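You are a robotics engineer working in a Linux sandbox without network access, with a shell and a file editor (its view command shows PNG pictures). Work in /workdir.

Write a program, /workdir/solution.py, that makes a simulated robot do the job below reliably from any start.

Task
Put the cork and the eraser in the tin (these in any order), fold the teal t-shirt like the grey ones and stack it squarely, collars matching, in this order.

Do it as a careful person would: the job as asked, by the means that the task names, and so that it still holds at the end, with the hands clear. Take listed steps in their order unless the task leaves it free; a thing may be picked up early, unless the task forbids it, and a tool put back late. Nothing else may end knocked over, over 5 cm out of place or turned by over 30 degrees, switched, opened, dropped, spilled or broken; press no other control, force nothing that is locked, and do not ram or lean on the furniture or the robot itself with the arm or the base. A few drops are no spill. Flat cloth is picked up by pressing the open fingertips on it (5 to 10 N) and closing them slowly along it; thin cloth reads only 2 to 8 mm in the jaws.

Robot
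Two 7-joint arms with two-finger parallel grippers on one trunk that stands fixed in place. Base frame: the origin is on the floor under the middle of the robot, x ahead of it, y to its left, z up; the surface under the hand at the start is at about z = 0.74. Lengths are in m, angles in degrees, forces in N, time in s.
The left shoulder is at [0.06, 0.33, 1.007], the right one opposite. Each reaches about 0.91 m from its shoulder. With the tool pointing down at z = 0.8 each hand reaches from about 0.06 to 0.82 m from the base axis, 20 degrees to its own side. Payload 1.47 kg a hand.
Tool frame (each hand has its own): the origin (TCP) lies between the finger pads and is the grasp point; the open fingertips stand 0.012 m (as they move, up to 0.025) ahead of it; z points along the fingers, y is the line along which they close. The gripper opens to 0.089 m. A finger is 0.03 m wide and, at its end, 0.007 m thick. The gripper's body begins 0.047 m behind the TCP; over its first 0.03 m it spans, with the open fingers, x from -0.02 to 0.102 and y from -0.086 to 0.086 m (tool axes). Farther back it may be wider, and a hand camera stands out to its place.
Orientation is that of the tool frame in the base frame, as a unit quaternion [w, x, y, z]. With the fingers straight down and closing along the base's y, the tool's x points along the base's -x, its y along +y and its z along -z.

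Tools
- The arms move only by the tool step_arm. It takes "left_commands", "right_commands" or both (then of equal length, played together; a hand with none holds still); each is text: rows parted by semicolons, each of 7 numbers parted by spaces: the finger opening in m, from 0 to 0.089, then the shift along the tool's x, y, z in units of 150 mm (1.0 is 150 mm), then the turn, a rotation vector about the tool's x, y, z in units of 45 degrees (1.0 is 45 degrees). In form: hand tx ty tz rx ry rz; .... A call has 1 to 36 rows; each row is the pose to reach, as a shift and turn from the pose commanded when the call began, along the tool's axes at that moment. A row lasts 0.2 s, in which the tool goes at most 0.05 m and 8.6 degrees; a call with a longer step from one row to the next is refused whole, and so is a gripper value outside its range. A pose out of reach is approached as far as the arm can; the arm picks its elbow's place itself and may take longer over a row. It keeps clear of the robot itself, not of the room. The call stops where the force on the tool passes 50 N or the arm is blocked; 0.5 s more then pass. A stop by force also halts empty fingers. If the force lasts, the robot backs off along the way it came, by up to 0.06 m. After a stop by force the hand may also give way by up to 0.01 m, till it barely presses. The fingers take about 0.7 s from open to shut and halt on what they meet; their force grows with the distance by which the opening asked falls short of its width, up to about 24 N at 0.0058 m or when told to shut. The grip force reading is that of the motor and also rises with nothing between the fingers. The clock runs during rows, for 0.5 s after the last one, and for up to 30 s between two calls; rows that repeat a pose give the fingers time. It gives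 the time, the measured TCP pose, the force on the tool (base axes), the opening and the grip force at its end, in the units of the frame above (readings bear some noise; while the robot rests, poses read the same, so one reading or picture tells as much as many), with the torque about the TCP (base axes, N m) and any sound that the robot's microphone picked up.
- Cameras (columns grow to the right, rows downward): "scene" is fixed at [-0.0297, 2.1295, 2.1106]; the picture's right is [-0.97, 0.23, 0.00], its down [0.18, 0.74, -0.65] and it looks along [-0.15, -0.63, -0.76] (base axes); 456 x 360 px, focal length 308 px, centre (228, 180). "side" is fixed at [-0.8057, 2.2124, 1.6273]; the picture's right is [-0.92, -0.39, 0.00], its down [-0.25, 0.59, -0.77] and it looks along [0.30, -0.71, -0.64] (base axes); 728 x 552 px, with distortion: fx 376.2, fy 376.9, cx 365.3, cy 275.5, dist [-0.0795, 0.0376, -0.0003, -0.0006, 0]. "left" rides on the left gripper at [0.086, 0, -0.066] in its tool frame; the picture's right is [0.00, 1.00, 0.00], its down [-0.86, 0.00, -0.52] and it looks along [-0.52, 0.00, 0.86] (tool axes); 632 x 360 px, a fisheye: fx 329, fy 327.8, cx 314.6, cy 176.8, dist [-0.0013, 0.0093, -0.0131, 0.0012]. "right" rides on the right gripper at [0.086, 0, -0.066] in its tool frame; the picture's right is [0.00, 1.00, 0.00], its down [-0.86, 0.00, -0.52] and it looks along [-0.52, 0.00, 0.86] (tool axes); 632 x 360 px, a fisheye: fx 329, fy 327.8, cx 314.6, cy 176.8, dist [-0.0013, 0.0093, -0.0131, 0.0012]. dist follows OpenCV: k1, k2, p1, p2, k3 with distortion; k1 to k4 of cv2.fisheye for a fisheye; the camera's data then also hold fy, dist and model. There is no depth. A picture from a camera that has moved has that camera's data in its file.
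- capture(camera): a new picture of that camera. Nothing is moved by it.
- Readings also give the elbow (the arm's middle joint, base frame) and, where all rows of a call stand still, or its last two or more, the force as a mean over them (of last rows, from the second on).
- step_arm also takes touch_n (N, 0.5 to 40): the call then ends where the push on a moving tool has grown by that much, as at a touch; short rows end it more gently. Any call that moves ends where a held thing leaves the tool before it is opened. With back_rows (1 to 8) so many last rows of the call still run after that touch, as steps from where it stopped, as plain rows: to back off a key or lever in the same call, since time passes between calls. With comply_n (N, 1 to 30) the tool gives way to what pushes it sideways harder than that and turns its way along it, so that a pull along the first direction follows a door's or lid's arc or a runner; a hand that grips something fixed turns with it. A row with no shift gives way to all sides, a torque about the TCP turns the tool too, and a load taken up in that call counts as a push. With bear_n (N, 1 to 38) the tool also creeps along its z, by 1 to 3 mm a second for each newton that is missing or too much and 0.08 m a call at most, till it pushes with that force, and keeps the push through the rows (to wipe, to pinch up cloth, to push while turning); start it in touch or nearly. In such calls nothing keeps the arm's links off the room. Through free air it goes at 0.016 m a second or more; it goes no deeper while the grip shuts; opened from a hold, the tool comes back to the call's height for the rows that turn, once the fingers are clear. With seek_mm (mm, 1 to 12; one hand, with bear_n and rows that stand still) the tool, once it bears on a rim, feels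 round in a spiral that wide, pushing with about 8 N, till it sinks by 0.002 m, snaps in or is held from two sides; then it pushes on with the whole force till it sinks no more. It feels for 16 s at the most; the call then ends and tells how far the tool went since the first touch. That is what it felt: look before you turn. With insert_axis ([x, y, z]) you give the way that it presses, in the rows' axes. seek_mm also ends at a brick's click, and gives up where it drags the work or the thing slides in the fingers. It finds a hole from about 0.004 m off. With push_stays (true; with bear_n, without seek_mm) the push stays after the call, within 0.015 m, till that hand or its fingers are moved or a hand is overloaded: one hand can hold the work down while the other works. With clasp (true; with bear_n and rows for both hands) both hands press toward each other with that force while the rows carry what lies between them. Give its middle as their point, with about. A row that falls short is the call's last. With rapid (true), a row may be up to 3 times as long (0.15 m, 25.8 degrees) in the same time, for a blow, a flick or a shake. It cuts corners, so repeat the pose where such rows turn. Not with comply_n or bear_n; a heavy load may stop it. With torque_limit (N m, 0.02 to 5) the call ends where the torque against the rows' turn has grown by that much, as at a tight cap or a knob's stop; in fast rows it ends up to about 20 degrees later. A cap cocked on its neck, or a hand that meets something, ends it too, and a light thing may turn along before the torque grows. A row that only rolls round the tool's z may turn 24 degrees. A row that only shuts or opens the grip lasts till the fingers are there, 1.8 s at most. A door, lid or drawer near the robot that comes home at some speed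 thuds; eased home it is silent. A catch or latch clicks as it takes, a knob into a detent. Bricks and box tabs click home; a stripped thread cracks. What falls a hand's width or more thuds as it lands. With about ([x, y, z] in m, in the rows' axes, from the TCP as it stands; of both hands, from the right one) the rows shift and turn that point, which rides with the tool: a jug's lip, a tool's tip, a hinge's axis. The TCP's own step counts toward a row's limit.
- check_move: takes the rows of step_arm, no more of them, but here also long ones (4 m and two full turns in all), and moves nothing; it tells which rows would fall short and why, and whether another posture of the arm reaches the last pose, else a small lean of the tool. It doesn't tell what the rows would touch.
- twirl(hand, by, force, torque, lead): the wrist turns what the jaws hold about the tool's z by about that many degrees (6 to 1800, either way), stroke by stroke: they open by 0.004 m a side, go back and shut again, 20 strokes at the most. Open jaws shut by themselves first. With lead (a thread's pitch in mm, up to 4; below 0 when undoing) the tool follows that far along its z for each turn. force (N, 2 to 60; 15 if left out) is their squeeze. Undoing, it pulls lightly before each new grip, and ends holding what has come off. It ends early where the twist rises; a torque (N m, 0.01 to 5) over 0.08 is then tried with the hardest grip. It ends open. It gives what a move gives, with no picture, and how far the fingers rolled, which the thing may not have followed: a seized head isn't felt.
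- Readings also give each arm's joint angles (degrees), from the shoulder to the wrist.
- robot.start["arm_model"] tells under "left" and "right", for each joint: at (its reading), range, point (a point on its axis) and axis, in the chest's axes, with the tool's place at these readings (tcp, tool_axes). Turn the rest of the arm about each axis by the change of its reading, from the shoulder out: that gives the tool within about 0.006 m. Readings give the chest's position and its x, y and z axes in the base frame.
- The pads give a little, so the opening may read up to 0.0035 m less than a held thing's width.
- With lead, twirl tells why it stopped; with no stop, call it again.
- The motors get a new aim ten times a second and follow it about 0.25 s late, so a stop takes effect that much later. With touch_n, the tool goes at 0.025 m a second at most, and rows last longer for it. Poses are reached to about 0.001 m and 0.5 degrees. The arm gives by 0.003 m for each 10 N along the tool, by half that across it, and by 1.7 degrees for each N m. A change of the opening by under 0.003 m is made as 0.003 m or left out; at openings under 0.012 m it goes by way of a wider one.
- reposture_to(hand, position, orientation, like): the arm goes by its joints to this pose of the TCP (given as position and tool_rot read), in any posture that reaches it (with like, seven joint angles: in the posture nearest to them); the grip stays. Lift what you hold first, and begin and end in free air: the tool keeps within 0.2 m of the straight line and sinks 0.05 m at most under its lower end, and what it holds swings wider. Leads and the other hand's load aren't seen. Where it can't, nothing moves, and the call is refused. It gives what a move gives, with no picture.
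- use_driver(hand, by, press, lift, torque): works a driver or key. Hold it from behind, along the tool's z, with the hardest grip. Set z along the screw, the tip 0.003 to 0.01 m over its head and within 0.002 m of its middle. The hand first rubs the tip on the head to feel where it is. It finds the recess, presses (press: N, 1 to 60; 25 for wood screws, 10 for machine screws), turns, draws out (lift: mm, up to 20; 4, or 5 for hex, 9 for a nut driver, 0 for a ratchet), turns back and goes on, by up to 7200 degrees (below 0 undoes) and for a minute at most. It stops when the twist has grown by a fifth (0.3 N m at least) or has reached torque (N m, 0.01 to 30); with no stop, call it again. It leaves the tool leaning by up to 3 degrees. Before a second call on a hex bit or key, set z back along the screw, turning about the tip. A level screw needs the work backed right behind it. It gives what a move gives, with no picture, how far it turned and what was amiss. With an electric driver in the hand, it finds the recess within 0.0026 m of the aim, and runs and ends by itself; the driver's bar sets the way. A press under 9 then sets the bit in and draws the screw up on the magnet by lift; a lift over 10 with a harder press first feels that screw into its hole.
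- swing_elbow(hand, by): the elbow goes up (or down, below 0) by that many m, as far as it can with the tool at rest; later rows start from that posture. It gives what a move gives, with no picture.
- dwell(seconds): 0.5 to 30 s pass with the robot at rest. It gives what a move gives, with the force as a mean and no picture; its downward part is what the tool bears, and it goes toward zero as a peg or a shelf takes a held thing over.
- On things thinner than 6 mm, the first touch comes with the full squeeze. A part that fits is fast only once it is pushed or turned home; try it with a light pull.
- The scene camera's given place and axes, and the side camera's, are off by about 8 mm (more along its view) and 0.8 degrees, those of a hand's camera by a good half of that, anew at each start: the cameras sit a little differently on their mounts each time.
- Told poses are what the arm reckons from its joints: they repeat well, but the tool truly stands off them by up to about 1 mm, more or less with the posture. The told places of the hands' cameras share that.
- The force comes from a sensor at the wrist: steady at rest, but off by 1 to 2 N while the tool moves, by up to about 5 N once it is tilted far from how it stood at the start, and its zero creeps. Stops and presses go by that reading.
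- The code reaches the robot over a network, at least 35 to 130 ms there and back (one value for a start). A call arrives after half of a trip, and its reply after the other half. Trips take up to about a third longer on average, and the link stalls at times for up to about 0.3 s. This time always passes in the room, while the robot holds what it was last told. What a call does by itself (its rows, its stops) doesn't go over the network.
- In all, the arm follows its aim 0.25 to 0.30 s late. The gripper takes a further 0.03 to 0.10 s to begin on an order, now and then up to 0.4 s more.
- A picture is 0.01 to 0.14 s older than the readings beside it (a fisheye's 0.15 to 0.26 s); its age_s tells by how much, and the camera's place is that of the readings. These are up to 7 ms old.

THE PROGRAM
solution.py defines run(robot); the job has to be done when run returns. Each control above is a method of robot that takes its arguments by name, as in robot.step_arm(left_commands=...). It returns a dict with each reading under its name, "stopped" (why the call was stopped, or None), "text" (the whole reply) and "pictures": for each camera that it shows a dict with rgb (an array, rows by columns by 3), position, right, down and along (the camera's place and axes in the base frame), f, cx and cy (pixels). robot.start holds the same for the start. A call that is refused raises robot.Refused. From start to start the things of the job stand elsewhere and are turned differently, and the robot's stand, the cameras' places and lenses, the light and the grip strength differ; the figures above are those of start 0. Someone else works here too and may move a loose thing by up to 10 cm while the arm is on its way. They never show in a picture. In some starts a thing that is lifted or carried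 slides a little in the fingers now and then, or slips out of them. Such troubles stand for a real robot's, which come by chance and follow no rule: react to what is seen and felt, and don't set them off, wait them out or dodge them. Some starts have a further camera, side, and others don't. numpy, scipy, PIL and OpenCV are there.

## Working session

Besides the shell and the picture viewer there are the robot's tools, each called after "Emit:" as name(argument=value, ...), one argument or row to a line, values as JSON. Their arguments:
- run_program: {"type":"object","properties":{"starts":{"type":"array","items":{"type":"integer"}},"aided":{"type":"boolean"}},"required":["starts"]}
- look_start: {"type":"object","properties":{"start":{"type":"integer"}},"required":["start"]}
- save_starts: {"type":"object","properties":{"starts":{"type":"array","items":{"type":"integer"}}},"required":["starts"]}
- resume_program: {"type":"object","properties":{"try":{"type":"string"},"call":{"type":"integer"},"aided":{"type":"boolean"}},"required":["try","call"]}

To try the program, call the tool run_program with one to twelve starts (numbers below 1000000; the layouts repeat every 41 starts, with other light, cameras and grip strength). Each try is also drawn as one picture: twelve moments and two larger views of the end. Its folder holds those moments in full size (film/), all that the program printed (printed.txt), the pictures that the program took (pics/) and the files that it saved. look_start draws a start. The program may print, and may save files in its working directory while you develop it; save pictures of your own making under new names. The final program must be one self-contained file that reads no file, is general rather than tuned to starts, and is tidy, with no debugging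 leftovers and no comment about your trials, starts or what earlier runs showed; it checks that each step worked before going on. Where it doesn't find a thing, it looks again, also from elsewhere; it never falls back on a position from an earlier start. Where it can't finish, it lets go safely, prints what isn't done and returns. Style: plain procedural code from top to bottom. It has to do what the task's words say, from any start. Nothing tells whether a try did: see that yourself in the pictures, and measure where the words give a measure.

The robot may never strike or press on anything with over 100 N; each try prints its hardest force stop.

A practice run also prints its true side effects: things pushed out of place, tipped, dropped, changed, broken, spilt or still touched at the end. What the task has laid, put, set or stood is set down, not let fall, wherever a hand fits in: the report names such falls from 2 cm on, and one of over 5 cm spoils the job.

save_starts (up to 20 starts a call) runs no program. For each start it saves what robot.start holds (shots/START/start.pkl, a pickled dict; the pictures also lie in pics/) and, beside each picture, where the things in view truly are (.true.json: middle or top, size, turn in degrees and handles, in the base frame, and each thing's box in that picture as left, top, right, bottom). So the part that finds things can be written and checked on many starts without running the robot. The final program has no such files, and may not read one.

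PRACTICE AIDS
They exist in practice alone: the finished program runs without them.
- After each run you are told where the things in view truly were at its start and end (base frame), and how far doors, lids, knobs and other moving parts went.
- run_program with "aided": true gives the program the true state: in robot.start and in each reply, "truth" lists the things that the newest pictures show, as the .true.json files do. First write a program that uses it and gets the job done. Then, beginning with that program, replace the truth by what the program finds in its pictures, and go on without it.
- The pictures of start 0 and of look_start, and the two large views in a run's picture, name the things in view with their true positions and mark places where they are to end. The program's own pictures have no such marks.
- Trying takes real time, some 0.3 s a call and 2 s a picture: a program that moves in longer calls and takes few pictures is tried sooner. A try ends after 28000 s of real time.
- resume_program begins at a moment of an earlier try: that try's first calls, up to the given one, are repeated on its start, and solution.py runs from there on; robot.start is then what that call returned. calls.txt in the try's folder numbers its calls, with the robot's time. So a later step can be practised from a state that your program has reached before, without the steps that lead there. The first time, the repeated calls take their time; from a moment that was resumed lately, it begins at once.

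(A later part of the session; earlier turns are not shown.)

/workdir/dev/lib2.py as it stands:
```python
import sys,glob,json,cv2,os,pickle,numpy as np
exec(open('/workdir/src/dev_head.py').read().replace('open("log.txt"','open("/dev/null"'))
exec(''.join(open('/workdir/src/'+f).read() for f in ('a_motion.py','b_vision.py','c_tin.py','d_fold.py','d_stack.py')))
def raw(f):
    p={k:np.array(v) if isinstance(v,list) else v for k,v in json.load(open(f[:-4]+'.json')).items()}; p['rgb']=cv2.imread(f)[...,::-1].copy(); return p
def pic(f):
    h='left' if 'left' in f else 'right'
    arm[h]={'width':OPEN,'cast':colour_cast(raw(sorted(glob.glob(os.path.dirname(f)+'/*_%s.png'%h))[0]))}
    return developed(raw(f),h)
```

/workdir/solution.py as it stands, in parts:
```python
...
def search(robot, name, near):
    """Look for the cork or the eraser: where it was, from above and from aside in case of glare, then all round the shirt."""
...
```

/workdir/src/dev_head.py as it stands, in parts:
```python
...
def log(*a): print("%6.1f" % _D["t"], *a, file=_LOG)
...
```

Emit:
run_program(
  starts=[426093,457971,140591,894086,553409,851530,646220,786201,780506,456618,633446,335327],
)

```text
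start 426093: the program ran to its end; ended at 320 s after 168 calls; force stops 0; side effects: none; picture: runs/082_start426093/film.png
truly, at the start (base frame, m): cork middle [0.372, -0.227, 0.757], turned -13.0 degrees; tin top [0.726, -0.398, 0.744], turned -105.0 degrees; eraser middle [0.515, 0.256, 0.748], turned -84.0 degrees; teal t-shirt middle [0.521, 0.02, 0.742], its own corners (two of the hem, then the upper outer ends) [[0.29, -0.146, 0.742], [0.289, 0.187, 0.742], [0.636, 0.273, 0.743], [0.636, -0.232, 0.743]], the middle of its top edge [0.724, 0.02, 0.742], 100% lying open; palette middle [0.393, 0.383, 0.749], turned -90.0 degrees; model cradle middle [0.486, 0.41, 0.747], turned -90.0 degrees; folded grey t-shirt middle [0.437, -0.425, 0.771], turned -89.0 degrees; coal store middle [0.582, 0.44, 0.774], turned -90.0 degrees; thimble cup middle [0.32, 0.381, 0.753], turned -90.0 degrees; folded grey t-shirt middle [0.447, -0.421, 0.75], turned -91.0 degrees; wooden painting handle middle [0.398, 0.453, 0.768], turned -90.0 degrees; thimble cup middle [0.32, 0.443, 0.753], turned -90.0 degrees
truly, at the end (base frame, m): cork middle [0.718, -0.425, 0.761], turned -41.0 degrees; tin top [0.726, -0.398, 0.744], turned -105.0 degrees; eraser middle [0.733, -0.362, 0.752], turned 177.0 degrees; teal t-shirt middle [0.433, -0.427, 0.794], its own corners (two of the hem, then the upper outer ends) [[0.524, -0.407, 0.793], [0.514, -0.45, 0.793], [0.47, -0.378, 0.802], [0.45, -0.359, 0.803]], the middle of its top edge [0.538, -0.424, 0.783], 26% lying open; drip tray middle [0.315, 0.579, 0.746], turned -90.0 degrees; purple brush middle [0.374, 0.566, 0.756], turned 1.0 degrees; red round brush middle [0.332, 0.772, 0.756], turned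 1.0 degrees; thimble cup middle [0.32, 0.443, 0.753], turned -90.0 degrees; red round brush middle [0.374, 0.772, 0.756], turned 1.0 degrees; wooden painting handle middle [0.398, 0.453, 0.768], turned -90.0 degrees; thimble cup middle [0.32, 0.381, 0.753], turned -90.0 degrees; palette middle [0.393, 0.383, 0.749], turned -90.0 degrees; stubby brown paint pot middle [0.435, 0.877, 0.775], turned -90.0 degrees

start 457971: the program ran to its end; ended at 334 s after 166 calls; force stops 0; side effects: none; picture: runs/082_start457971/film.png
truly, at the start (base frame, m): cork middle [0.355, -0.184, 0.757], turned -100.0 degrees; tin top [0.757, -0.277, 0.744], turned -104.0 degrees; eraser middle [0.3, 0.3, 0.748], turned -71.0 degrees; teal t-shirt middle [0.521, 0.07, 0.742], its own corners (two of the hem, then the upper outer ends) [[0.29, -0.096, 0.742], [0.289, 0.237, 0.742], [0.636, 0.323, 0.743], [0.636, -0.182, 0.743]], the middle of its top edge [0.724, 0.07, 0.742], 100% lying open; folded grey t-shirt middle [0.465, -0.333, 0.771], turned -91.0 degrees; folded grey t-shirt middle [0.475, -0.331, 0.75], turned -94.0 degrees; palette middle [0.393, 0.433, 0.749], turned -90.0 degrees; model cradle middle [0.486, 0.46, 0.747], turned -90.0 degrees; thimble cup middle [0.32, 0.431, 0.753], turned -90.0 degrees; coal store middle [0.582, 0.49, 0.774], turned -90.0 degrees; wooden painting handle middle [0.398, 0.503, 0.768], turned -90.0 degrees; tin middle [0.757, -0.277, 0.75], turned -104.0 degrees; thimble cup middle [0.32, 0.493, 0.753], turned -90.0 degrees
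truly, at the end (base frame, m): cork middle [0.75, -0.306, 0.761], turned -124.0 degrees; tin top [0.757, -0.277, 0.744], turned -104.0 degrees; eraser middle [0.765, -0.241, 0.752], turned -173.0 degrees; teal t-shirt middle [0.46, -0.333, 0.793], its own corners (two of the hem, then the upper outer ends) [[0.561, -0.306, 0.792], [0.556, -0.36, 0.793], [0.487, -0.28, 0.8], [0.484, -0.268, 0.804]], the middle of its top edge [0.554, -0.34, 0.788], 27% lying open; drip tray middle [0.315, 0.629, 0.746], turned -90.0 degrees; purple brush middle [0.374, 0.616, 0.756], turned 1.0 degrees; thimble cup middle [0.32, 0.493, 0.753], turned -90.0 degrees; wooden painting handle middle [0.398, 0.503, 0.768], turned -90.0 degrees; thimble cup middle [0.32, 0.431, 0.753], turned -90.0 degrees; red round brush middle [0.332, 0.822, 0.756], turned 1.0 degrees; red round brush middle [0.374, 0.822, 0.756], turned 1.0 degrees; palette middle [0.393, 0.433, 0.749], turned -90.0 degrees; model cradle middle [0.486, 0.46, 0.747], turned -90.0 degrees

start 140591: the program ran to its end; ended at 307 s after 167 calls; force stops 0; side effects: none; picture: runs/082_start140591/film.png
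truly, at the start (base frame, m): cork middle [0.505, -0.217, 0.757], turned -6.0 degrees; tin top [0.695, -0.352, 0.744], turned -79.0 degrees; eraser middle [0.407, 0.319, 0.748], turned 170.0 degrees; teal t-shirt middle [0.521, 0.02, 0.742], its own corners (two of the hem, then the upper outer ends) [[0.29, -0.146, 0.742], [0.289, 0.187, 0.742], [0.636, 0.273, 0.743], [0.636, -0.232, 0.743]], the middle of its top edge [0.724, 0.02, 0.742], 100% lying open; folded grey t-shirt middle [0.438, -0.415, 0.771], turned -95.0 degrees; folded grey t-shirt middle [0.448, -0.417, 0.75], turned -98.0 degrees; palette middle [0.393, 0.383, 0.749], turned -90.0 degrees; thimble cup middle [0.32, 0.381, 0.753], turned -90.0 degrees; model cradle middle [0.486, 0.41, 0.747], turned -90.0 degrees; wooden painting handle middle [0.398, 0.453, 0.768], turned -90.0 degrees; tin middle [0.695, -0.352, 0.75], turned -79.0 degrees; coal store middle [0.582, 0.44, 0.774], turned -90.0 degrees; thimble cup middle [0.32, 0.443, 0.753], turned -90.0 degrees
truly, at the end (base frame, m): cork middle [0.701, -0.381, 0.761], turned -11.0 degrees; tin top [0.695, -0.352, 0.744], turned -79.0 degrees; eraser middle [0.691, -0.313, 0.752], turned 92.0 degrees; teal t-shirt middle [0.43, -0.415, 0.794], its own corners (two of the hem, then the upper outer ends) [[0.528, -0.381, 0.791], [0.52, -0.44, 0.798], [0.473, -0.366, 0.798], [0.474, -0.383, 0.801]], the middle of its top edge [0.537, -0.43, 0.787], 27% lying open; drip tray middle [0.315, 0.579, 0.746], turned -90.0 degrees; purple brush middle [0.374, 0.566, 0.756], turned 1.0 degrees; red round brush middle [0.332, 0.772, 0.756], turned 1.0 degrees; thimble cup middle [0.32, 0.443, 0.753], turned -90.0 degrees; red round brush middle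 [0.374, 0.772, 0.756], turned 1.0 degrees; wooden painting handle middle [0.398, 0.453, 0.768], turned -90.0 degrees; thimble cup middle [0.32, 0.381, 0.753], turned -90.0 degrees; palette middle [0.393, 0.383, 0.749], turned -90.0 degrees; stubby brown paint pot middle [0.435, 0.877, 0.775], turned -90.0 degrees

start 894086: the program ran to its end; ended at 314 s after 166 calls; force stops 0; side effects: none; picture: runs/082_start894086/film.png
truly, at the start (base frame, m): cork middle [0.438, -0.228, 0.757], turned 58.0 degrees; tin top [0.717, -0.382, 0.744], turned -69.0 degrees; eraser middle [0.309, 0.265, 0.748], turned 62.0 degrees; teal t-shirt middle [0.521, 0.02, 0.742], its own corners (two of the hem, then the upper outer ends) [[0.29, -0.147, 0.742], [0.29, 0.186, 0.742], [0.636, 0.272, 0.743], [0.636, -0.232, 0.743]], the middle of its top edge [0.724, 0.02, 0.742], 100% lying open; folded grey t-shirt middle [0.435, -0.426, 0.771], turned -89.0 degrees; folded grey t-shirt middle [0.445, -0.421, 0.75], turned -91.0 degrees; palette middle [0.393, 0.383, 0.749], turned -90.0 degrees; thimble cup middle [0.32, 0.381, 0.753], turned -90.0 degrees
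truly, at the end (base frame, m): cork middle [0.73, -0.411, 0.761], turned 28.0 degrees; tin top [0.717, -0.382, 0.744], turned -69.0 degrees; eraser middle [0.705, -0.346, 0.752], turned -1.0 degrees; teal t-shirt middle [0.43, -0.427, 0.794], its own corners (two of the hem, then the upper outer ends) [[0.521, -0.41, 0.792], [0.515, -0.451, 0.791], [0.466, -0.37, 0.803], [0.464, -0.364, 0.802]], the middle of its top edge [0.541, -0.427, 0.783], 26% lying open; drip tray middle [0.315, 0.579, 0.746], turned -90.0 degrees; purple brush middle [0.374, 0.566, 0.756], turned 1.0 degrees; red round brush middle [0.332, 0.772, 0.756], turned 1.0 degrees; thimble cup middle [0.32, 0.443, 0.753], turned -90.0 degrees; red round brush middle [0.374, 0.772, 0.756], turned 1.0 degrees; wooden painting handle middle [0.398, 0.453, 0.768], turned -90.0 degrees; thimble cup middle [0.32, 0.381, 0.753], turned -90.0 degrees; palette middle [0.393, 0.383, 0.749], turned -90.0 degrees; stubby brown paint pot middle [0.435, 0.877, 0.775], turned -90.0 degrees

start 553409: the program ran to its end; ended at 314 s after 165 calls; force stops 0; side effects: none; picture: runs/082_start553409/film.png
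truly, at the start (base frame, m): cork middle [0.345, -0.155, 0.757], turned 8.0 degrees; tin top [0.743, -0.332, 0.744], turned -113.0 degrees; eraser middle [0.369, 0.288, 0.748], turned -103.0 degrees; teal t-shirt middle [0.521, 0.07, 0.742], its own corners (two of the hem, then the upper outer ends) [[0.29, -0.097, 0.742], [0.29, 0.236, 0.742], [0.636, 0.322, 0.743], [0.636, -0.182, 0.743]], the middle of its top edge [0.724, 0.07, 0.742], 100% lying open; folded grey t-shirt middle [0.48, -0.334, 0.771], turned -94.0 degrees; folded grey t-shirt middle [0.49, -0.334, 0.75], turned -96.0 degrees; palette middle [0.393, 0.433, 0.749], turned -90.0 degrees; model cradle middle [0.486, 0.46, 0.747], turned -90.0 degrees; thimble cup middle [0.32, 0.431, 0.753], turned -90.0 degrees; tin middle [0.743, -0.332, 0.75], turned -113.0 degrees; coal store middle [0.582, 0.49, 0.774], turned -90.0 degrees; wooden painting handle middle [0.398, 0.503, 0.768], turned -90.0 degrees
truly, at the end (base frame, m): cork middle [0.735, -0.362, 0.761], turned -27.0 degrees; tin top [0.743, -0.332, 0.744], turned -113.0 degrees; eraser middle [0.758, -0.295, 0.752], turned -177.0 degrees; teal t-shirt middle [0.471, -0.333, 0.794], its own corners (two of the hem, then the upper outer ends) [[0.577, -0.308, 0.793], [0.569, -0.361, 0.794], [0.483, -0.308, 0.808], [0.486, -0.301, 0.806]], the middle of its top edge [0.573, -0.333, 0.792], 27% lying open; drip tray middle [0.315, 0.629, 0.746], turned -90.0 degrees; purple brush middle [0.374, 0.616, 0.756], turned 1.0 degrees; thimble cup middle [0.32, 0.493, 0.753], turned -90.0 degrees; wooden painting handle middle [0.398, 0.503, 0.768], turned -90.0 degrees; thimble cup middle [0.32, 0.431, 0.753], turned -90.0 degrees; red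 round brush middle [0.332, 0.822, 0.756], turned 1.0 degrees; red round brush middle [0.374, 0.822, 0.756], turned 1.0 degrees; palette middle [0.393, 0.433, 0.749], turned -90.0 degrees; model cradle middle [0.486, 0.46, 0.747], turned -90.0 degrees

start 851530: the program ran to its end; ended at 321 s after 166 calls; force stops 0; side effects: none; picture: runs/082_start851530/film.png
truly, at the start (base frame, m): cork middle [0.355, -0.184, 0.757], turned -100.0 degrees; tin top [0.756, -0.278, 0.744], turned -104.0 degrees; eraser middle [0.3, 0.3, 0.748], turned -71.0 degrees; teal t-shirt middle [0.521, 0.07, 0.742], its own corners (two of the hem, then the upper outer ends) [[0.29, -0.097, 0.742], [0.29, 0.236, 0.742], [0.636, 0.322, 0.743], [0.636, -0.182, 0.743]], the middle of its top edge [0.724, 0.07, 0.742], 100% lying open; folded grey t-shirt middle [0.465, -0.333, 0.771], turned -91.0 degrees; folded grey t-shirt middle [0.475, -0.331, 0.75], turned -94.0 degrees; thimble cup middle [0.32, 0.431, 0.753], turned -90.0 degrees; palette middle [0.393, 0.433, 0.749], turned -90.0 degrees
truly, at the end (base frame, m): cork middle [0.755, -0.308, 0.761], turned -123.0 degrees; tin top [0.757, -0.277, 0.744], turned -104.0 degrees; eraser middle [0.762, -0.241, 0.752], turned -173.0 degrees; teal t-shirt middle [0.457, -0.332, 0.794], its own corners (two of the hem, then the upper outer ends) [[0.556, -0.298, 0.792], [0.542, -0.354, 0.794], [0.493, -0.275, 0.8], [0.481, -0.28, 0.8]], the middle of its top edge [0.565, -0.339, 0.786], 27% lying open; drip tray middle [0.315, 0.629, 0.746], turned -90.0 degrees; purple brush middle [0.374, 0.616, 0.756], turned 1.0 degrees; thimble cup middle [0.32, 0.493, 0.753], turned -90.0 degrees; wooden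 painting handle middle [0.398, 0.503, 0.768], turned -90.0 degrees; thimble cup middle [0.32, 0.431, 0.753], turned -90.0 degrees; red round brush middle [0.332, 0.822, 0.756], turned 1.0 degrees; red round brush middle [0.374, 0.822, 0.756], turned 1.0 degrees; palette middle [0.393, 0.433, 0.749], turned -90.0 degrees; model cradle middle [0.486, 0.46, 0.747], turned -90.0 degrees

start 646220: the program ran to its end; ended at 310 s after 159 calls; force stops 0; side effects: none; picture: runs/082_start646220/film.png
truly, at the start (base frame, m): cork middle [0.479, -0.307, 0.757], turned -143.0 degrees; tin top [0.665, -0.447, 0.744], turned -74.0 degrees; eraser middle [0.447, 0.236, 0.748], turned -69.0 degrees; teal t-shirt middle [0.471, -0.03, 0.742], its own corners (two of the hem, then the upper outer ends) [[0.24, -0.197, 0.742], [0.24, 0.136, 0.742], [0.586, 0.222, 0.743], [0.586, -0.282, 0.743]], the middle of its top edge [0.674, -0.03, 0.742], 100% lying open; folded grey t-shirt middle [0.4, -0.467, 0.771], turned -82.0 degrees; folded grey t-shirt middle [0.411, -0.457, 0.75], turned -84.0 degrees; tin middle [0.665, -0.447, 0.75], turned -74.0 degrees; palette middle [0.343, 0.333, 0.749], turned -90.0 degrees; model cradle middle [0.436, 0.36, 0.747], turned -90.0 degrees; coal store middle [0.532, 0.39, 0.774], turned -90.0 degrees; thimble cup middle [0.27, 0.331, 0.753], turned -90.0 degrees; wooden painting handle middle [0.348, 0.403, 0.768], turned -90.0 degrees
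truly, at the end (base frame, m): cork middle [0.677, -0.476, 0.761], turned -159.0 degrees; tin top [0.665, -0.447, 0.744], turned -74.0 degrees; eraser middle [0.658, -0.407, 0.752], turned 173.0 degrees; teal t-shirt middle [0.39, -0.464, 0.794], its own corners (two of the hem, then the upper outer ends) [[0.471, -0.417, 0.792], [0.47, -0.483, 0.789], [0.421, -0.411, 0.802], [0.408, -0.39, 0.804]], the middle of its top edge [0.502, -0.458, 0.783], 28% lying open; purple brush middle [0.324, 0.516, 0.756], turned 1.0 degrees; drip tray middle [0.265, 0.529, 0.746], turned -90.0 degrees; wooden painting handle middle [0.348, 0.403, 0.768], turned -90.0 degrees; stubby brown paint pot middle [0.385, 0.827, 0.775], turned -90.0 degrees; thimble cup middle [0.27, 0.393, 0.753], turned -90.0 degrees; thimble cup middle [0.27, 0.331, 0.753], turned -90.0 degrees; palette middle [0.343, 0.333, 0.749], turned -90.0 degrees

start 786201: the program ran to its end; ended at 312 s after 158 calls; force stops 0; side effects: none; picture: runs/082_start786201/film.png
truly, at the start (base frame, m): cork middle [0.447, -0.167, 0.757], turned -66.0 degrees; tin top [0.679, -0.35, 0.744], turned -60.0 degrees; eraser middle [0.379, 0.31, 0.748], turned 3.0 degrees; teal t-shirt middle [0.471, 0.07, 0.742], its own corners (two of the hem, then the upper outer ends) [[0.24, -0.096, 0.742], [0.239, 0.237, 0.742], [0.586, 0.323, 0.743], [0.586, -0.182, 0.743]], the middle of its top edge [0.674, 0.07, 0.742], 100% lying open; folded grey t-shirt middle [0.344, -0.376, 0.771], turned -90.0 degrees; folded grey t-shirt middle [0.354, -0.373, 0.75], turned -93.0 degrees; tin middle [0.679, -0.35, 0.75], turned -60.0 degrees; palette middle [0.343, 0.433, 0.749], turned -90.0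 degrees; model cradle middle [0.436, 0.46, 0.747], turned -90.0 degrees; thimble cup middle [0.27, 0.431, 0.753], turned -90.0 degrees; coal store middle [0.532, 0.49, 0.774], turned -90.0 degrees; wooden painting handle middle [0.348, 0.503, 0.768], turned -90.0 degrees; thimble cup middle [0.27, 0.493, 0.753], turned -90.0 degrees
truly, at the end (base frame, m): cork middle [0.698, -0.375, 0.761], turned -92.0 degrees; tin top [0.679, -0.349, 0.744], turned -60.0 degrees; eraser middle [0.665, -0.316, 0.752], turned 2.0 degrees; teal t-shirt middle [0.338, -0.378, 0.794], its own corners (two of the hem, then the upper outer ends) [[0.436, -0.346, 0.791], [0.423, -0.403, 0.792], [0.368, -0.332, 0.802], [0.36, -0.32, 0.802]], the middle of its top edge [0.447, -0.383, 0.784], 27% lying open; purple brush middle [0.324, 0.616, 0.756], turned 1.0 degrees; drip tray middle [0.265, 0.629, 0.746], turned -90.0 degrees; wooden painting handle middle [0.348, 0.503, 0.768], turned -90.0 degrees; thimble cup middle [0.27, 0.493, 0.753], turned -90.0 degrees; thimble cup middle [0.27, 0.431, 0.753], turned -90.0 degrees; red round brush middle [0.282, 0.822, 0.756], turned 1.0 degrees; palette middle [0.343, 0.433, 0.749], turned -90.0 degrees; red round brush middle [0.324, 0.822, 0.756], turned 1.0 degrees; model cradle middle [0.436, 0.46, 0.747], turned -90.0 degrees; coal store middle [0.532, 0.49, 0.774], turned -90.0 degrees

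start 780506: the program ran to its end; ended at 299 s after 159 calls; force stops 0; side effects: none; picture: runs/082_start780506/film.png
truly, at the start (base frame, m): cork middle [0.266, -0.164, 0.757], turned -95.0 degrees; tin top [0.647, -0.295, 0.744], turned -103.0 degrees; eraser middle [0.405, 0.318, 0.748], turned -56.0 degrees; teal t-shirt middle [0.471, 0.07, 0.742], its own corners (two of the hem, then the upper outer ends) [[0.24, -0.096, 0.742], [0.239, 0.237, 0.742], [0.586, 0.323, 0.743], [0.586, -0.182, 0.743]], the middle of its top edge [0.674, 0.07, 0.742], 100% lying open; folded grey t-shirt middle [0.355, -0.31, 0.771], turned -97.0 degrees; folded grey t-shirt middle [0.365, -0.314, 0.75], turned -100.0 degrees; palette middle [0.343, 0.433, 0.749], turned -90.0 degrees; tin middle [0.647, -0.295, 0.75], turned -103.0 degrees; model cradle middle [0.436, 0.46, 0.747], turned -90.0 degrees; thimble cup middle [0.27, 0.431, 0.753], turned -90.0 degrees; coal store middle [0.532, 0.49, 0.774], turned -90.0 degrees; wooden painting handle middle [0.348, 0.503, 0.768], turned -90.0 degrees
truly, at the end (base frame, m): cork middle [0.645, -0.327, 0.761], turned -134.0 degrees; tin top [0.648, -0.295, 0.744], turned -103.0 degrees; eraser middle [0.654, -0.258, 0.752], turned -172.0 degrees; teal t-shirt middle [0.346, -0.303, 0.794], its own corners (two of the hem, then the upper outer ends) [[0.445, -0.289, 0.792], [0.439, -0.331, 0.797], [0.386, -0.262, 0.803], [0.378, -0.261, 0.8]], the middle of its top edge [0.454, -0.315, 0.791], 27% lying open; purple brush middle [0.324, 0.616, 0.756], turned 1.0 degrees; drip tray middle [0.265, 0.629, 0.746], turned -90.0 degrees; wooden painting handle middle [0.348, 0.503, 0.768], turned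 -90.0 degrees; thimble cup middle [0.27, 0.493, 0.753], turned -90.0 degrees; thimble cup middle [0.27, 0.431, 0.753], turned -90.0 degrees; red round brush middle [0.282, 0.822, 0.756], turned 1.0 degrees; palette middle [0.343, 0.433, 0.749], turned -90.0 degrees; red round brush middle [0.324, 0.822, 0.756], turned 1.0 degrees; model cradle middle [0.436, 0.46, 0.747], turned -90.0 degrees; coal store middle [0.532, 0.49, 0.774], turned -90.0 degrees

start 456618: the program ran to its end; ended at 320 s after 166 calls; force stops 0; side effects: none; picture: runs/082_start456618/film.png
truly, at the start (base frame, m): cork middle [0.355, -0.184, 0.757], turned -100.0 degrees; tin top [0.757, -0.277, 0.744], turned -104.0 degrees; eraser middle [0.3, 0.3, 0.748], turned -71.0 degrees; teal t-shirt middle [0.521, 0.07, 0.742], its own corners (two of the hem, then the upper outer ends) [[0.29, -0.096, 0.742], [0.289, 0.237, 0.742], [0.636, 0.323, 0.743], [0.636, -0.182, 0.743]], the middle of its top edge [0.724, 0.07, 0.742], 100% lying open; folded grey t-shirt middle [0.465, -0.333, 0.771], turned -91.0 degrees; folded grey t-shirt middle [0.475, -0.331, 0.75], turned -94.0 degrees; palette middle [0.393, 0.433, 0.749], turned -90.0 degrees; thimble cup middle [0.32, 0.431, 0.753], turned -90.0 degrees; model cradle middle [0.486, 0.46, 0.747], turned -90.0 degrees; wooden painting handle middle [0.398, 0.503, 0.768], turned -90.0 degrees; thimble cup middle [0.32, 0.493, 0.753], turned -90.0 degrees; coal store middle [0.582, 0.49, 0.774], turned -90.0 degrees; tin middle [0.757, -0.277, 0.75], turned -104.0 degrees
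truly, at the end (base frame, m): cork middle [0.753, -0.307, 0.761], turned -123.0 degrees; tin top [0.757, -0.277, 0.744], turned -104.0 degrees; eraser middle [0.768, -0.239, 0.752], turned -173.0 degrees; teal t-shirt middle [0.461, -0.333, 0.794], its own corners (two of the hem, then the upper outer ends) [[0.561, -0.319, 0.792], [0.541, -0.368, 0.789], [0.488, -0.292, 0.8], [0.48, -0.283, 0.804]], the middle of its top edge [0.568, -0.329, 0.792], 27% lying open; drip tray middle [0.315, 0.629, 0.746], turned -90.0 degrees; purple brush middle [0.374, 0.616, 0.756], turned 1.0 degrees; thimble cup middle [0.32, 0.493, 0.753], turned -90.0 degrees; wooden painting handle middle [0.398, 0.503, 0.768], turned -90.0 degrees; thimble cup middle [0.32, 0.431, 0.753], turned -90.0 degrees; red round brush middle [0.332, 0.822, 0.756], turned 1.0 degrees; red round brush middle [0.374, 0.822, 0.756], turned 1.0 degrees; palette middle [0.393, 0.433, 0.749], turned -90.0 degrees; model cradle middle [0.486, 0.46, 0.747], turned -90.0 degrees

start 633446: the program ran to its end; ended at 307 s after 158 calls; force stops 0; side effects: none; picture: runs/082_start633446/film.png
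truly, at the start (base frame, m): cork middle [0.255, -0.208, 0.757], turned -103.0 degrees; tin top [0.698, -0.328, 0.744], turned -56.0 degrees; eraser middle [0.274, 0.293, 0.748], turned -137.0 degrees; teal t-shirt middle [0.471, 0.07, 0.742], its own corners (two of the hem, then the upper outer ends) [[0.24, -0.096, 0.742], [0.239, 0.237, 0.742], [0.586, 0.323, 0.743], [0.586, -0.182, 0.743]], the middle of its top edge [0.674, 0.07, 0.742], 100% lying open; folded grey t-shirt middle [0.403, -0.363, 0.771], turned -95.0 degrees; folded grey t-shirt middle [0.413, -0.365, 0.75], turned -98.0 degrees; palette middle [0.343, 0.433, 0.749], turned -90.0 degrees; model cradle middle [0.436, 0.46, 0.747], turned -90.0 degrees; thimble cup middle [0.27, 0.431, 0.753], turned -90.0 degrees; tin middle [0.698, -0.328, 0.75], turned -56.0 degrees; coal store middle [0.532, 0.49, 0.774], turned -90.0 degrees; wooden painting handle middle [0.348, 0.503, 0.768], turned -90.0 degrees; thimble cup middle [0.27, 0.493, 0.753], turned -90.0 degrees
truly, at the end (base frame, m): cork middle [0.717, -0.355, 0.761], turned 59.0 degrees; tin top [0.698, -0.328, 0.744], turned -56.0 degrees; eraser middle [0.679, -0.296, 0.752], turned -177.0 degrees; teal t-shirt middle [0.395, -0.362, 0.794], its own corners (two of the hem, then the upper outer ends) [[0.49, -0.337, 0.792], [0.47, -0.391, 0.792], [0.426, -0.317, 0.799], [0.431, -0.297, 0.803]], the middle of its top edge [0.505, -0.37, 0.783], 27% lying open; purple brush middle [0.324, 0.616, 0.756], turned 1.0 degrees; drip tray middle [0.265, 0.629, 0.746], turned -90.0 degrees; wooden painting handle middle [0.348, 0.503, 0.768], turned -90.0 degrees; thimble cup middle [0.27, 0.493, 0.753], turned -90.0 degrees; thimble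 cup middle [0.27, 0.431, 0.753], turned -90.0 degrees; red round brush middle [0.282, 0.822, 0.756], turned 1.0 degrees; palette middle [0.343, 0.433, 0.749], turned -90.0 degrees; red round brush middle [0.324, 0.822, 0.756], turned 1.0 degrees; model cradle middle [0.436, 0.46, 0.747], turned -90.0 degrees; coal store middle [0.532, 0.49, 0.774], turned -90.0 degrees

start 335327: the program ran to its end; ended at 319 s after 167 calls; force stops 0; side effects: none; picture: runs/082_start335327/film.png
truly, at the start (base frame, m): cork middle [0.381, -0.227, 0.757], turned 117.0 degrees; tin top [0.697, -0.389, 0.744], turned -73.0 degrees; eraser middle [0.511, 0.335, 0.748], turned 121.0 degrees; teal t-shirt middle [0.521, 0.02, 0.742], its own corners (two of the hem, then the upper outer ends) [[0.29, -0.146, 0.742], [0.289, 0.187, 0.742], [0.636, 0.273, 0.743], [0.636, -0.232, 0.743]], the middle of its top edge [0.724, 0.02, 0.742], 100% lying open; coal store middle [0.582, 0.44, 0.774], turned -90.0 degrees; model cradle middle [0.486, 0.41, 0.747], turned -90.0 degrees; folded grey t-shirt middle [0.444, -0.425, 0.771], turned -87.0 degrees; palette middle [0.393, 0.383, 0.749], turned -90.0 degrees; folded grey t-shirt middle [0.455, -0.419, 0.75], turned -90.0 degrees; wooden painting handle middle [0.398, 0.453, 0.768], turned -90.0 degrees; thimble cup middle [0.32, 0.381, 0.753], turned -90.0 degrees
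truly, at the end (base frame, m): cork middle [0.712, -0.416, 0.761], turned 93.0 degrees; tin top [0.697, -0.389, 0.744], turned -73.0 degrees; eraser middle [0.691, -0.352, 0.752], turned 89.0 degrees; teal t-shirt middle [0.437, -0.421, 0.794], its own corners (two of the hem, then the upper outer ends) [[0.527, -0.383, 0.792], [0.528, -0.432, 0.795], [0.465, -0.368, 0.803], [0.456, -0.358, 0.8]], the middle of its top edge [0.545, -0.42, 0.787], 27% lying open; drip tray middle [0.315, 0.579, 0.746], turned -90.0 degrees; purple brush middle [0.374, 0.566, 0.756], turned 1.0 degrees; red round brush middle [0.332, 0.772, 0.756], turned 1.0 degrees; thimble cup middle [0.32, 0.443, 0.753], turned -90.0 degrees; red round brush middle [0.374, 0.772, 0.756], turned 1.0 degrees; wooden painting handle middle [0.398, 0.453, 0.768], turned -90.0 degrees; thimble cup middle [0.32, 0.381, 0.753], turned -90.0 degrees; palette middle [0.393, 0.383, 0.749], turned -90.0 degrees; stubby brown paint pot middle [0.435, 0.877, 0.775], turned -90.0 degrees
```

```bash
cd /workdir/dev; python3 fin2.py 082 2>&1 | cut -c1-200; cat ../runs/082*/printed.txt; grep -H '!!' ../runs/082*/log.txt | cut -c1-220; cat > pin.py <<'E'
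import glob,re,os,sys,numpy as np
for d in sorted(glob.glob('/workdir/runs/%s*/log.txt'%sys.argv[1])):
    n=d.split('/')[3]; t=open(d).read()
    if 'checkpoint strip' not in t or 'stacked' not in t: continue
    s=t[t.index('checkpoint strip'):t.index('checkpoint bundle')]
    P=re.findall(r'pinched \|.*?w=([\d.]+) .*w=([\d.]+)',s); T=re.findall(r'tugged \|.*?w=([\d.]+) .*w=([\d.]+)',s)
    W=[(np.array(a.split(),float)+np.array(b.split(),float)).max() for a,b in re.findall(r'left\s+\[(.*?)\] right \[(.*?)\]',t[t.rindex(' cloth [',0,t.index('checkpoint strip')):])]
    print(n,np.array(P,float).ravel()*1000,np.array(T[-1],float)*1000,W)
E
python3 pin.py 082
```

```text
140591 pile 0.438 -0.415 -5.0 size 226 x 182 box 232 x 195 yaw 3.3 beyond (collar fold left right) [ 3. -0.  3.  3.] 29 pics
335327 pile 0.444 -0.425 3.0 size 224 x 183 box 228 x 188 yaw 1.0 beyond (collar fold left right) [ 2. -3.  5. -6.] 29 pics
426093 pile 0.437 -0.425 1.0 size 219 x 175 box 220 x 185 yaw 0.2 beyond (collar fold left right) [-2. -7. -6.  1.] 29 pics
456618 pile 0.465 -0.333 -1.0 size 221 x 179 box 224 x 187 yaw 0.0 beyond (collar fold left right) [ 1. -6. -2. -0.] 29 pics
457971 pile 0.465 -0.333 -1.0 size 218 x 181 box 220 x 192 yaw -0.3 beyond (collar fold left right) [-1. -8.  1.  2.] 29 pics
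553409 pile 0.48 -0.334 -4.0 size 222 x 180 box 224 x 185 yaw -0.2 beyond (collar fold left right) [-2. -4. -4. -1.] 29 pics
633446 pile 0.403 -0.363 -5.0 size 226 x 179 box 230 x 190 yaw 1.3 beyond (collar fold left right) [ 1. -0.  2. -1.] 28 pics
646220 pile 0.4 -0.467 8.0 size 226 x 189 box 232 x 199 yaw 3.4 beyond (collar fold left right) [ 3.  0. 11. -1.] 28 pics
780506 pile 0.355 -0.31 -7.0 size 225 x 182 box 231 x 191 yaw 2.0 beyond (collar fold left right) [ 2.  0.  7. -4.] 28 pics
786201 pile 0.344 -0.376 0.0 size 223 x 187 box 225 x 193 yaw 0.8 beyond (collar fold left right) [ 1. -4.  1.  4.] 28 pics
851530 pile 0.465 -0.333 -1.0 size 222 x 177 box 224 x 186 yaw 0.6 beyond (collar fold left right) [-2. -3. -2. -1.] 29 pics
894086 pile 0.435 -0.425 1.0 size 228 x 178 box 230 x 182 yaw -0.6 beyond (collar fold left right) [ 6. -5. -7.  0.] 29 pics
082_start140591 [7.2 7.2] [6.8 6.8] [np.float64(174.0), np.float64(174.0), np.float64(173.0), np.float64(173.0), np.float64(193.0)]
082_start335327 [7.1 4.4] [6.7 4.4] [np.float64(179.0), np.float64(179.0), np.float64(181.0), np.float64(180.0), np.float64(188.0)]
082_start426093 [4.9 6.1] [2.3 3. ] [np.float64(180.0), np.float64(180.0), np.float64(176.0), np.float64(176.0), np.float64(184.0)]
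082_start456618 [7.2 5.1] [7.2 4.8] [np.float64(181.0), np.float64(181.0), np.float64(186.0), np.float64(186.0), np.float64(185.0)]
082_start457971 [4.1 4.8] [3.  4.1] [np.float64(185.0), np.float64(184.0), np.float64(182.0), np.float64(182.0), np.float64(191.0)]
082_start553409 [6.7 4.1] [6.5 3.6] [np.float64(180.0), np.float64(180.0), np.float64(183.0), np.float64(181.0), np.float64(183.0)]
082_start633446 [6.8 6.8] [6.5 6.8] [np.float64(178.0), np.float64(173.0), np.float64(172.0), np.float64(185.0)]
082_start646220 [5.9 5.2] [4.4 5.2] [np.float64(179.0), np.float64(182.0), np.float64(180.0), np.float64(195.0)]
082_start780506 [6.4 6.4] [6. 4.] [np.float64(180.0), np.float64(185.0), np.float64(184.0), np.float64(189.0)]
082_start786201 [6.6 7.3] [6.3 6.6] [np.float64(179.0), np.float64(181.0), np.float64(180.0), np.float64(195.0)]
082_start851530 [6.7 7.5] [6.7 7.3] [np.float64(178.0), np.float64(176.0), np.float64(173.0), np.float64(172.0), np.float64(184.0)]
082_start894086 [6.4 6.4] [6. 6.] [np.float64(179.0), np.float64(179.0), np.float64(179.0), np.float64(178.0), np.float64(181.0)]
```

View /workdir/dev/m.jpg

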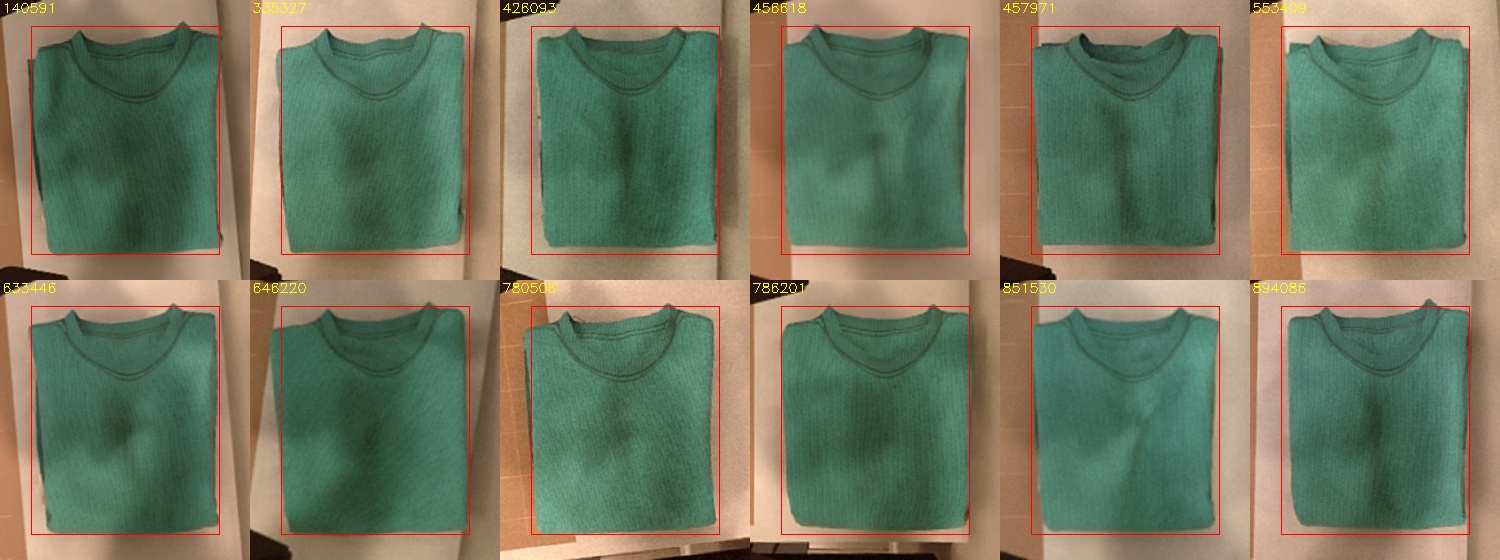

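```bash
cd /workdir; rm -rf src_bak7; cp -r src src_bak7; cat src/final.sh; src/final.sh; wc -l solution.py; awk 'length>128' solution.py; python3 -m pyflakes solution.py 2>&1 | head; grep -n "log(\|status(\|DEV\|FINAL\|open(\|pickle\|truth\|dev_\|checkpoint\|describe(" solution.py; python3 - <<'E'
import ast,re
s=open('/workdir/solution.py').read(); t=ast.parse(s)
for n in t.body:
    if isinstance(n,ast.FunctionDef) and len(re.findall(r'\b'+n.name+r'\b',s))<2: print('unused',n.name)
    if isinstance(n,ast.Assign):
        for g in n.targets:
            if len(re.findall(r'\b'+g.id+r'\b',s))<2: print('unused',g.id)
import builtins
names={n.name for n in t.body if isinstance(n,(ast.FunctionDef,ast.ClassDef))}|{g.id for n in t.body if isinstance(n,ast.Assign) for g in n.targets}|set(dir(builtins))|{'np','cv2','itertools','map_coordinates','least_squares','minimize','Rotation'}
for f in t.body:
    if isinstance(f,ast.FunctionDef):
        st={n.id for n in ast.walk(f) if isinstance(n,ast.Name) and isinstance(n.ctx,ast.Store)}|{a.arg for n in ast.walk(f) if isinstance(n,ast.arguments) for a in n.args+([n.vararg] if n.vararg else [])+([n.kwarg] if n.kwarg else [])}|{n.name for n in ast.walk(f) if isinstance(n,(ast.FunctionDef,ast.ExceptHandler))}
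        ld={n.id for n in ast.walk(f) if isinstance(n,ast.Name) and isinstance(n.ctx,ast.Load)}
        if ld-st-names: print(f.name,'undefined',ld-st-names)
        if st-ld-{f.name,'_',None}: print(f.name,'never read',st-ld-{f.name,'_',None})
E
grep -n "pass$" -B4 solution.py; sed -n '/^def locate_tin/,/^def grips_for/p;/^def stow/,/^# ---/p;/^def fold_collar/,/^def fold(/p;/^# -* the job/,$p' solution.py
```

```text
#!/bin/bash
cd /workdir/src; cat a_motion.py b_vision.py c_tin.py d_fold.py d_stack.py e_run.py | grep -v '#DEV' | sed 's/  #FINAL//' > ../solution.py; python3 -m py_compile ../solution.py; wc -l ../solution.py
1349 ../solution.py
1349 solution.py
python3.13: No module named pyflakes
413:    tone = np.log(colours + 8)
unused run
301-        try:
302-            note(robot.reposture_to(hand=hand, position=goal[0].tolist(), orientation=[w, x, y, z], like=joints.tolist()))
303-            return np.linalg.norm(arm[hand]["place"] - goal[0]) < 0.01
304-        except robot.Refused:
305:            pass
def locate_tin(robot):
    """Find the tin from above, and give the view."""
    near = room["tin"]["middle"] if room["tin"] else room["middle"] + [0.2, -0.35]
    looks = (((0, 0.01), -180, 0.3), ((-0.04, 0.04), -270, 0.42), ((0, 0.2), -180, 0.42), ((-0.2, 0.1), -270, 0.42))
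    for shift, yaw, height in looks:
        view = look(robot, near + shift, yaw, height, 8)
        room["tin"] = find_tin(view, near + shift, 0.2)
        if room["tin"]:
            return view
    raise Stuck("the tin is not in sight")


def search(robot, name, near):
    """Look for the cork or the eraser: where it was, from above and from aside in case of glare, then all round the shirt."""
    round_shirt = [((-0.14, -0.2), -270), ((-0.14, 0.22), -90), ((-0.12, -0.2), -120),
                   ((-0.08, 0), -180), ((0.12, -0.28), -180), ((0.12, 0.15), -180)]
    places = [] if near is None else [(near, -180), ((near + room["middle"]) / 2, -180)]
    for xy, yaw in places + [(room["middle"] + shift, yaw) for shift, yaw in round_shirt]:
        thing = spot([look(robot, np.maximum(xy, [0.3, room["wall"] + 0.2]), yaw, 0.38)], name, near)
        if thing:
            return thing
    raise Stuck(f"the {name} is not in sight")


# ---------------------------------------------------------------- the cork and the eraser

def grips_for(hand, name, thing, goal):
def stow(robot, name, views, toward):
    """Put the thing into the tin, at the end that lies toward that way, and see that it lies there.

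    Gives the way to the end that is still free.
    """
    thing = spot(views, name) or search(robot, name, None)
    for _ in range(8):
        along = flat(room["tin"]["yaw"])[:, 0]
        near = carry(robot, name, thing, room["tin"]["middle"] + np.copysign(0.034, toward @ along) * along)
        thing = spot([locate_tin(robot)], name, near)
        if not (thing and in_tin(thing)):
            thing = search(robot, name, near)
        if in_tin(thing):
            return room["tin"]["middle"] - thing["middle"]
    raise Stuck(f"the {name} did not get into the tin")


# ---------------------------------------------------------------- handling cloth
def fold_collar(robot, strip):
    """Roll the collar's end over onto the hem, and give the bundle.

    The strip is slid into reach for the pinch, and drawn out again so that the hem clears the table's edge and the trunk.
    A hand that has far to reach leans toward its shoulder.
    """
    full, tug, reach = strip["length"], END_FOLD["tug"], 0.72
    for attempt in range(9):
        along, left = flat(strip["yaw"]).T
        collar = at(strip, strip["length"], 0)[0]
        if collar > reach:
            start = at(strip, 0.11, 0)
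            strip["origin"] = at(strip, reach - 0.005 - collar, 0)
            slide(robot, [(start, 0), (at(strip, 0.11, 0), 0)], 0.008)
        else:
            crease = strip["length"] - 0.525 * full
            middle = (side_of(strip, 1, full - 0.05) - side_of(strip, -1, full - 0.05)) / 2
            grips, goals = {}, {}
            for hand, sign in zip(HANDS, (1, -1)):
                v = sign * 0.074
                u = end_of(strip, middle + v) - 0.002
                edge = at(strip, u, middle + v)
                splay = np.interp(np.linalg.norm(edge - shoulder(hand)[:2]), [0.715, 0.735], [8, 14])
                grips[hand] = edge_grip(edge, -along, sign * left, 0.04, 3, 0.004, splay)
                goals[hand] = above(at(strip, 2 * crease - u + tug, v + 0.003), 0.026)
            if lay_over(robot, strip, grips, goals, END_FOLD if attempt < 4 else dict(END_FOLD, least=0.0008)):
                cloth = measure(robot, at(strip, 0.1 + tug, 0), 0.36, 0.015, strip["yaw"] + 180, 0.8)
                if cloth["length"] < 0.6 * full:
                    return cloth
            reach = max(reach - 0.008, 0.704)
        strip = measure_again(robot, strip, (-1, 1))
        if strip["length"] < full - 0.03:
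            break
    raise Stuck("the t-shirt does not fold in half")


def fold(robot):
# ---------------------------------------------------------------- the job

def let_go(robot):
    """Set down what the hands still hold, and take them clear."""
    for hand in HANDS:
        if holds(hand):
            move(robot, {hand: [here(hand, (TABLE + 0.005 - tips_of(hand)[2]) * UP)]}, step=0.005, touch_n=3)
            move(robot, {hand: [here(hand, opening=arm[hand]["width"] + 0.025)]}, wait=2)
    rise(robot, HANDS, 0.16)
    for hand in HANDS:
        rest(robot, hand)


def begin(robot):
    room.clear()
    room["chest"] = np.array(robot.start["chest position"], float)
    for hand in HANDS:
        arm[hand] = {"model": robot.start["arm_model"][hand], "asked": OPEN}
    note(robot.start)


def run(robot):
    begin(robot)
    to_do = ["put the cork in the tin", "put the eraser in the tin", "fold the teal t-shirt", "stack it on the grey ones"]
    try:
        views = survey(robot)
        locate_tin(robot)
        free_end = stow(robot, "cork", views, np.array([0, -1]))
        to_do.pop(0)
        stow(robot, "eraser", views, free_end)
        to_do.pop(0)
        bundle = fold(robot)
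        to_do.pop(0)
        stack(robot, bundle)
        to_do.pop(0)
    except Exception as why:
        print(f"Stopped: {why}. Not done: {'; '.join(to_do)}.")
    let_go(robot)
```

```bash
cd /workdir; cp solution.py dev/solution_083.py; python3 -c "
import random,glob,re
used={int(re.search(r'start(\d+)',d)[1]) for d in glob.glob('runs/*start*')}|{int(d.split('/')[1]) for d in glob.glob('shots/*') if d.split('/')[1].isdigit()}
random.seed(83)
L=list(range(41)); random.shuffle(L)
def pick(l):
    while True:
        n=random.randrange(100000,999999)
        if n%41==l and n not in used: return n
S=[pick(l) for l in L]
for i in range(0,41,12): print(S[i:i+12],L[i:i+12])
"
```

```text
[871237, 200139, 684060, 172852, 342744, 690614, 886946, 389372, 146778, 999234, 268079, 121833] [28, 18, 16, 37, 25, 10, 34, 36, 39, 23, 21, 22]
[620021, 218357, 338106, 922377, 398875, 853084, 714931, 875562, 663067, 418739, 442899, 373294] [19, 32, 20, 0, 27, 38, 14, 7, 15, 6, 17, 30]
[190936, 982733, 834219, 835745, 341597, 397161, 852809, 621653, 663105, 166965, 632469, 965798] [40, 4, 33, 1, 26, 35, 9, 11, 12, 13, 3, 2]
[154676, 290411, 592865, 426388, 178053] [24, 8, 5, 29, 31]
```

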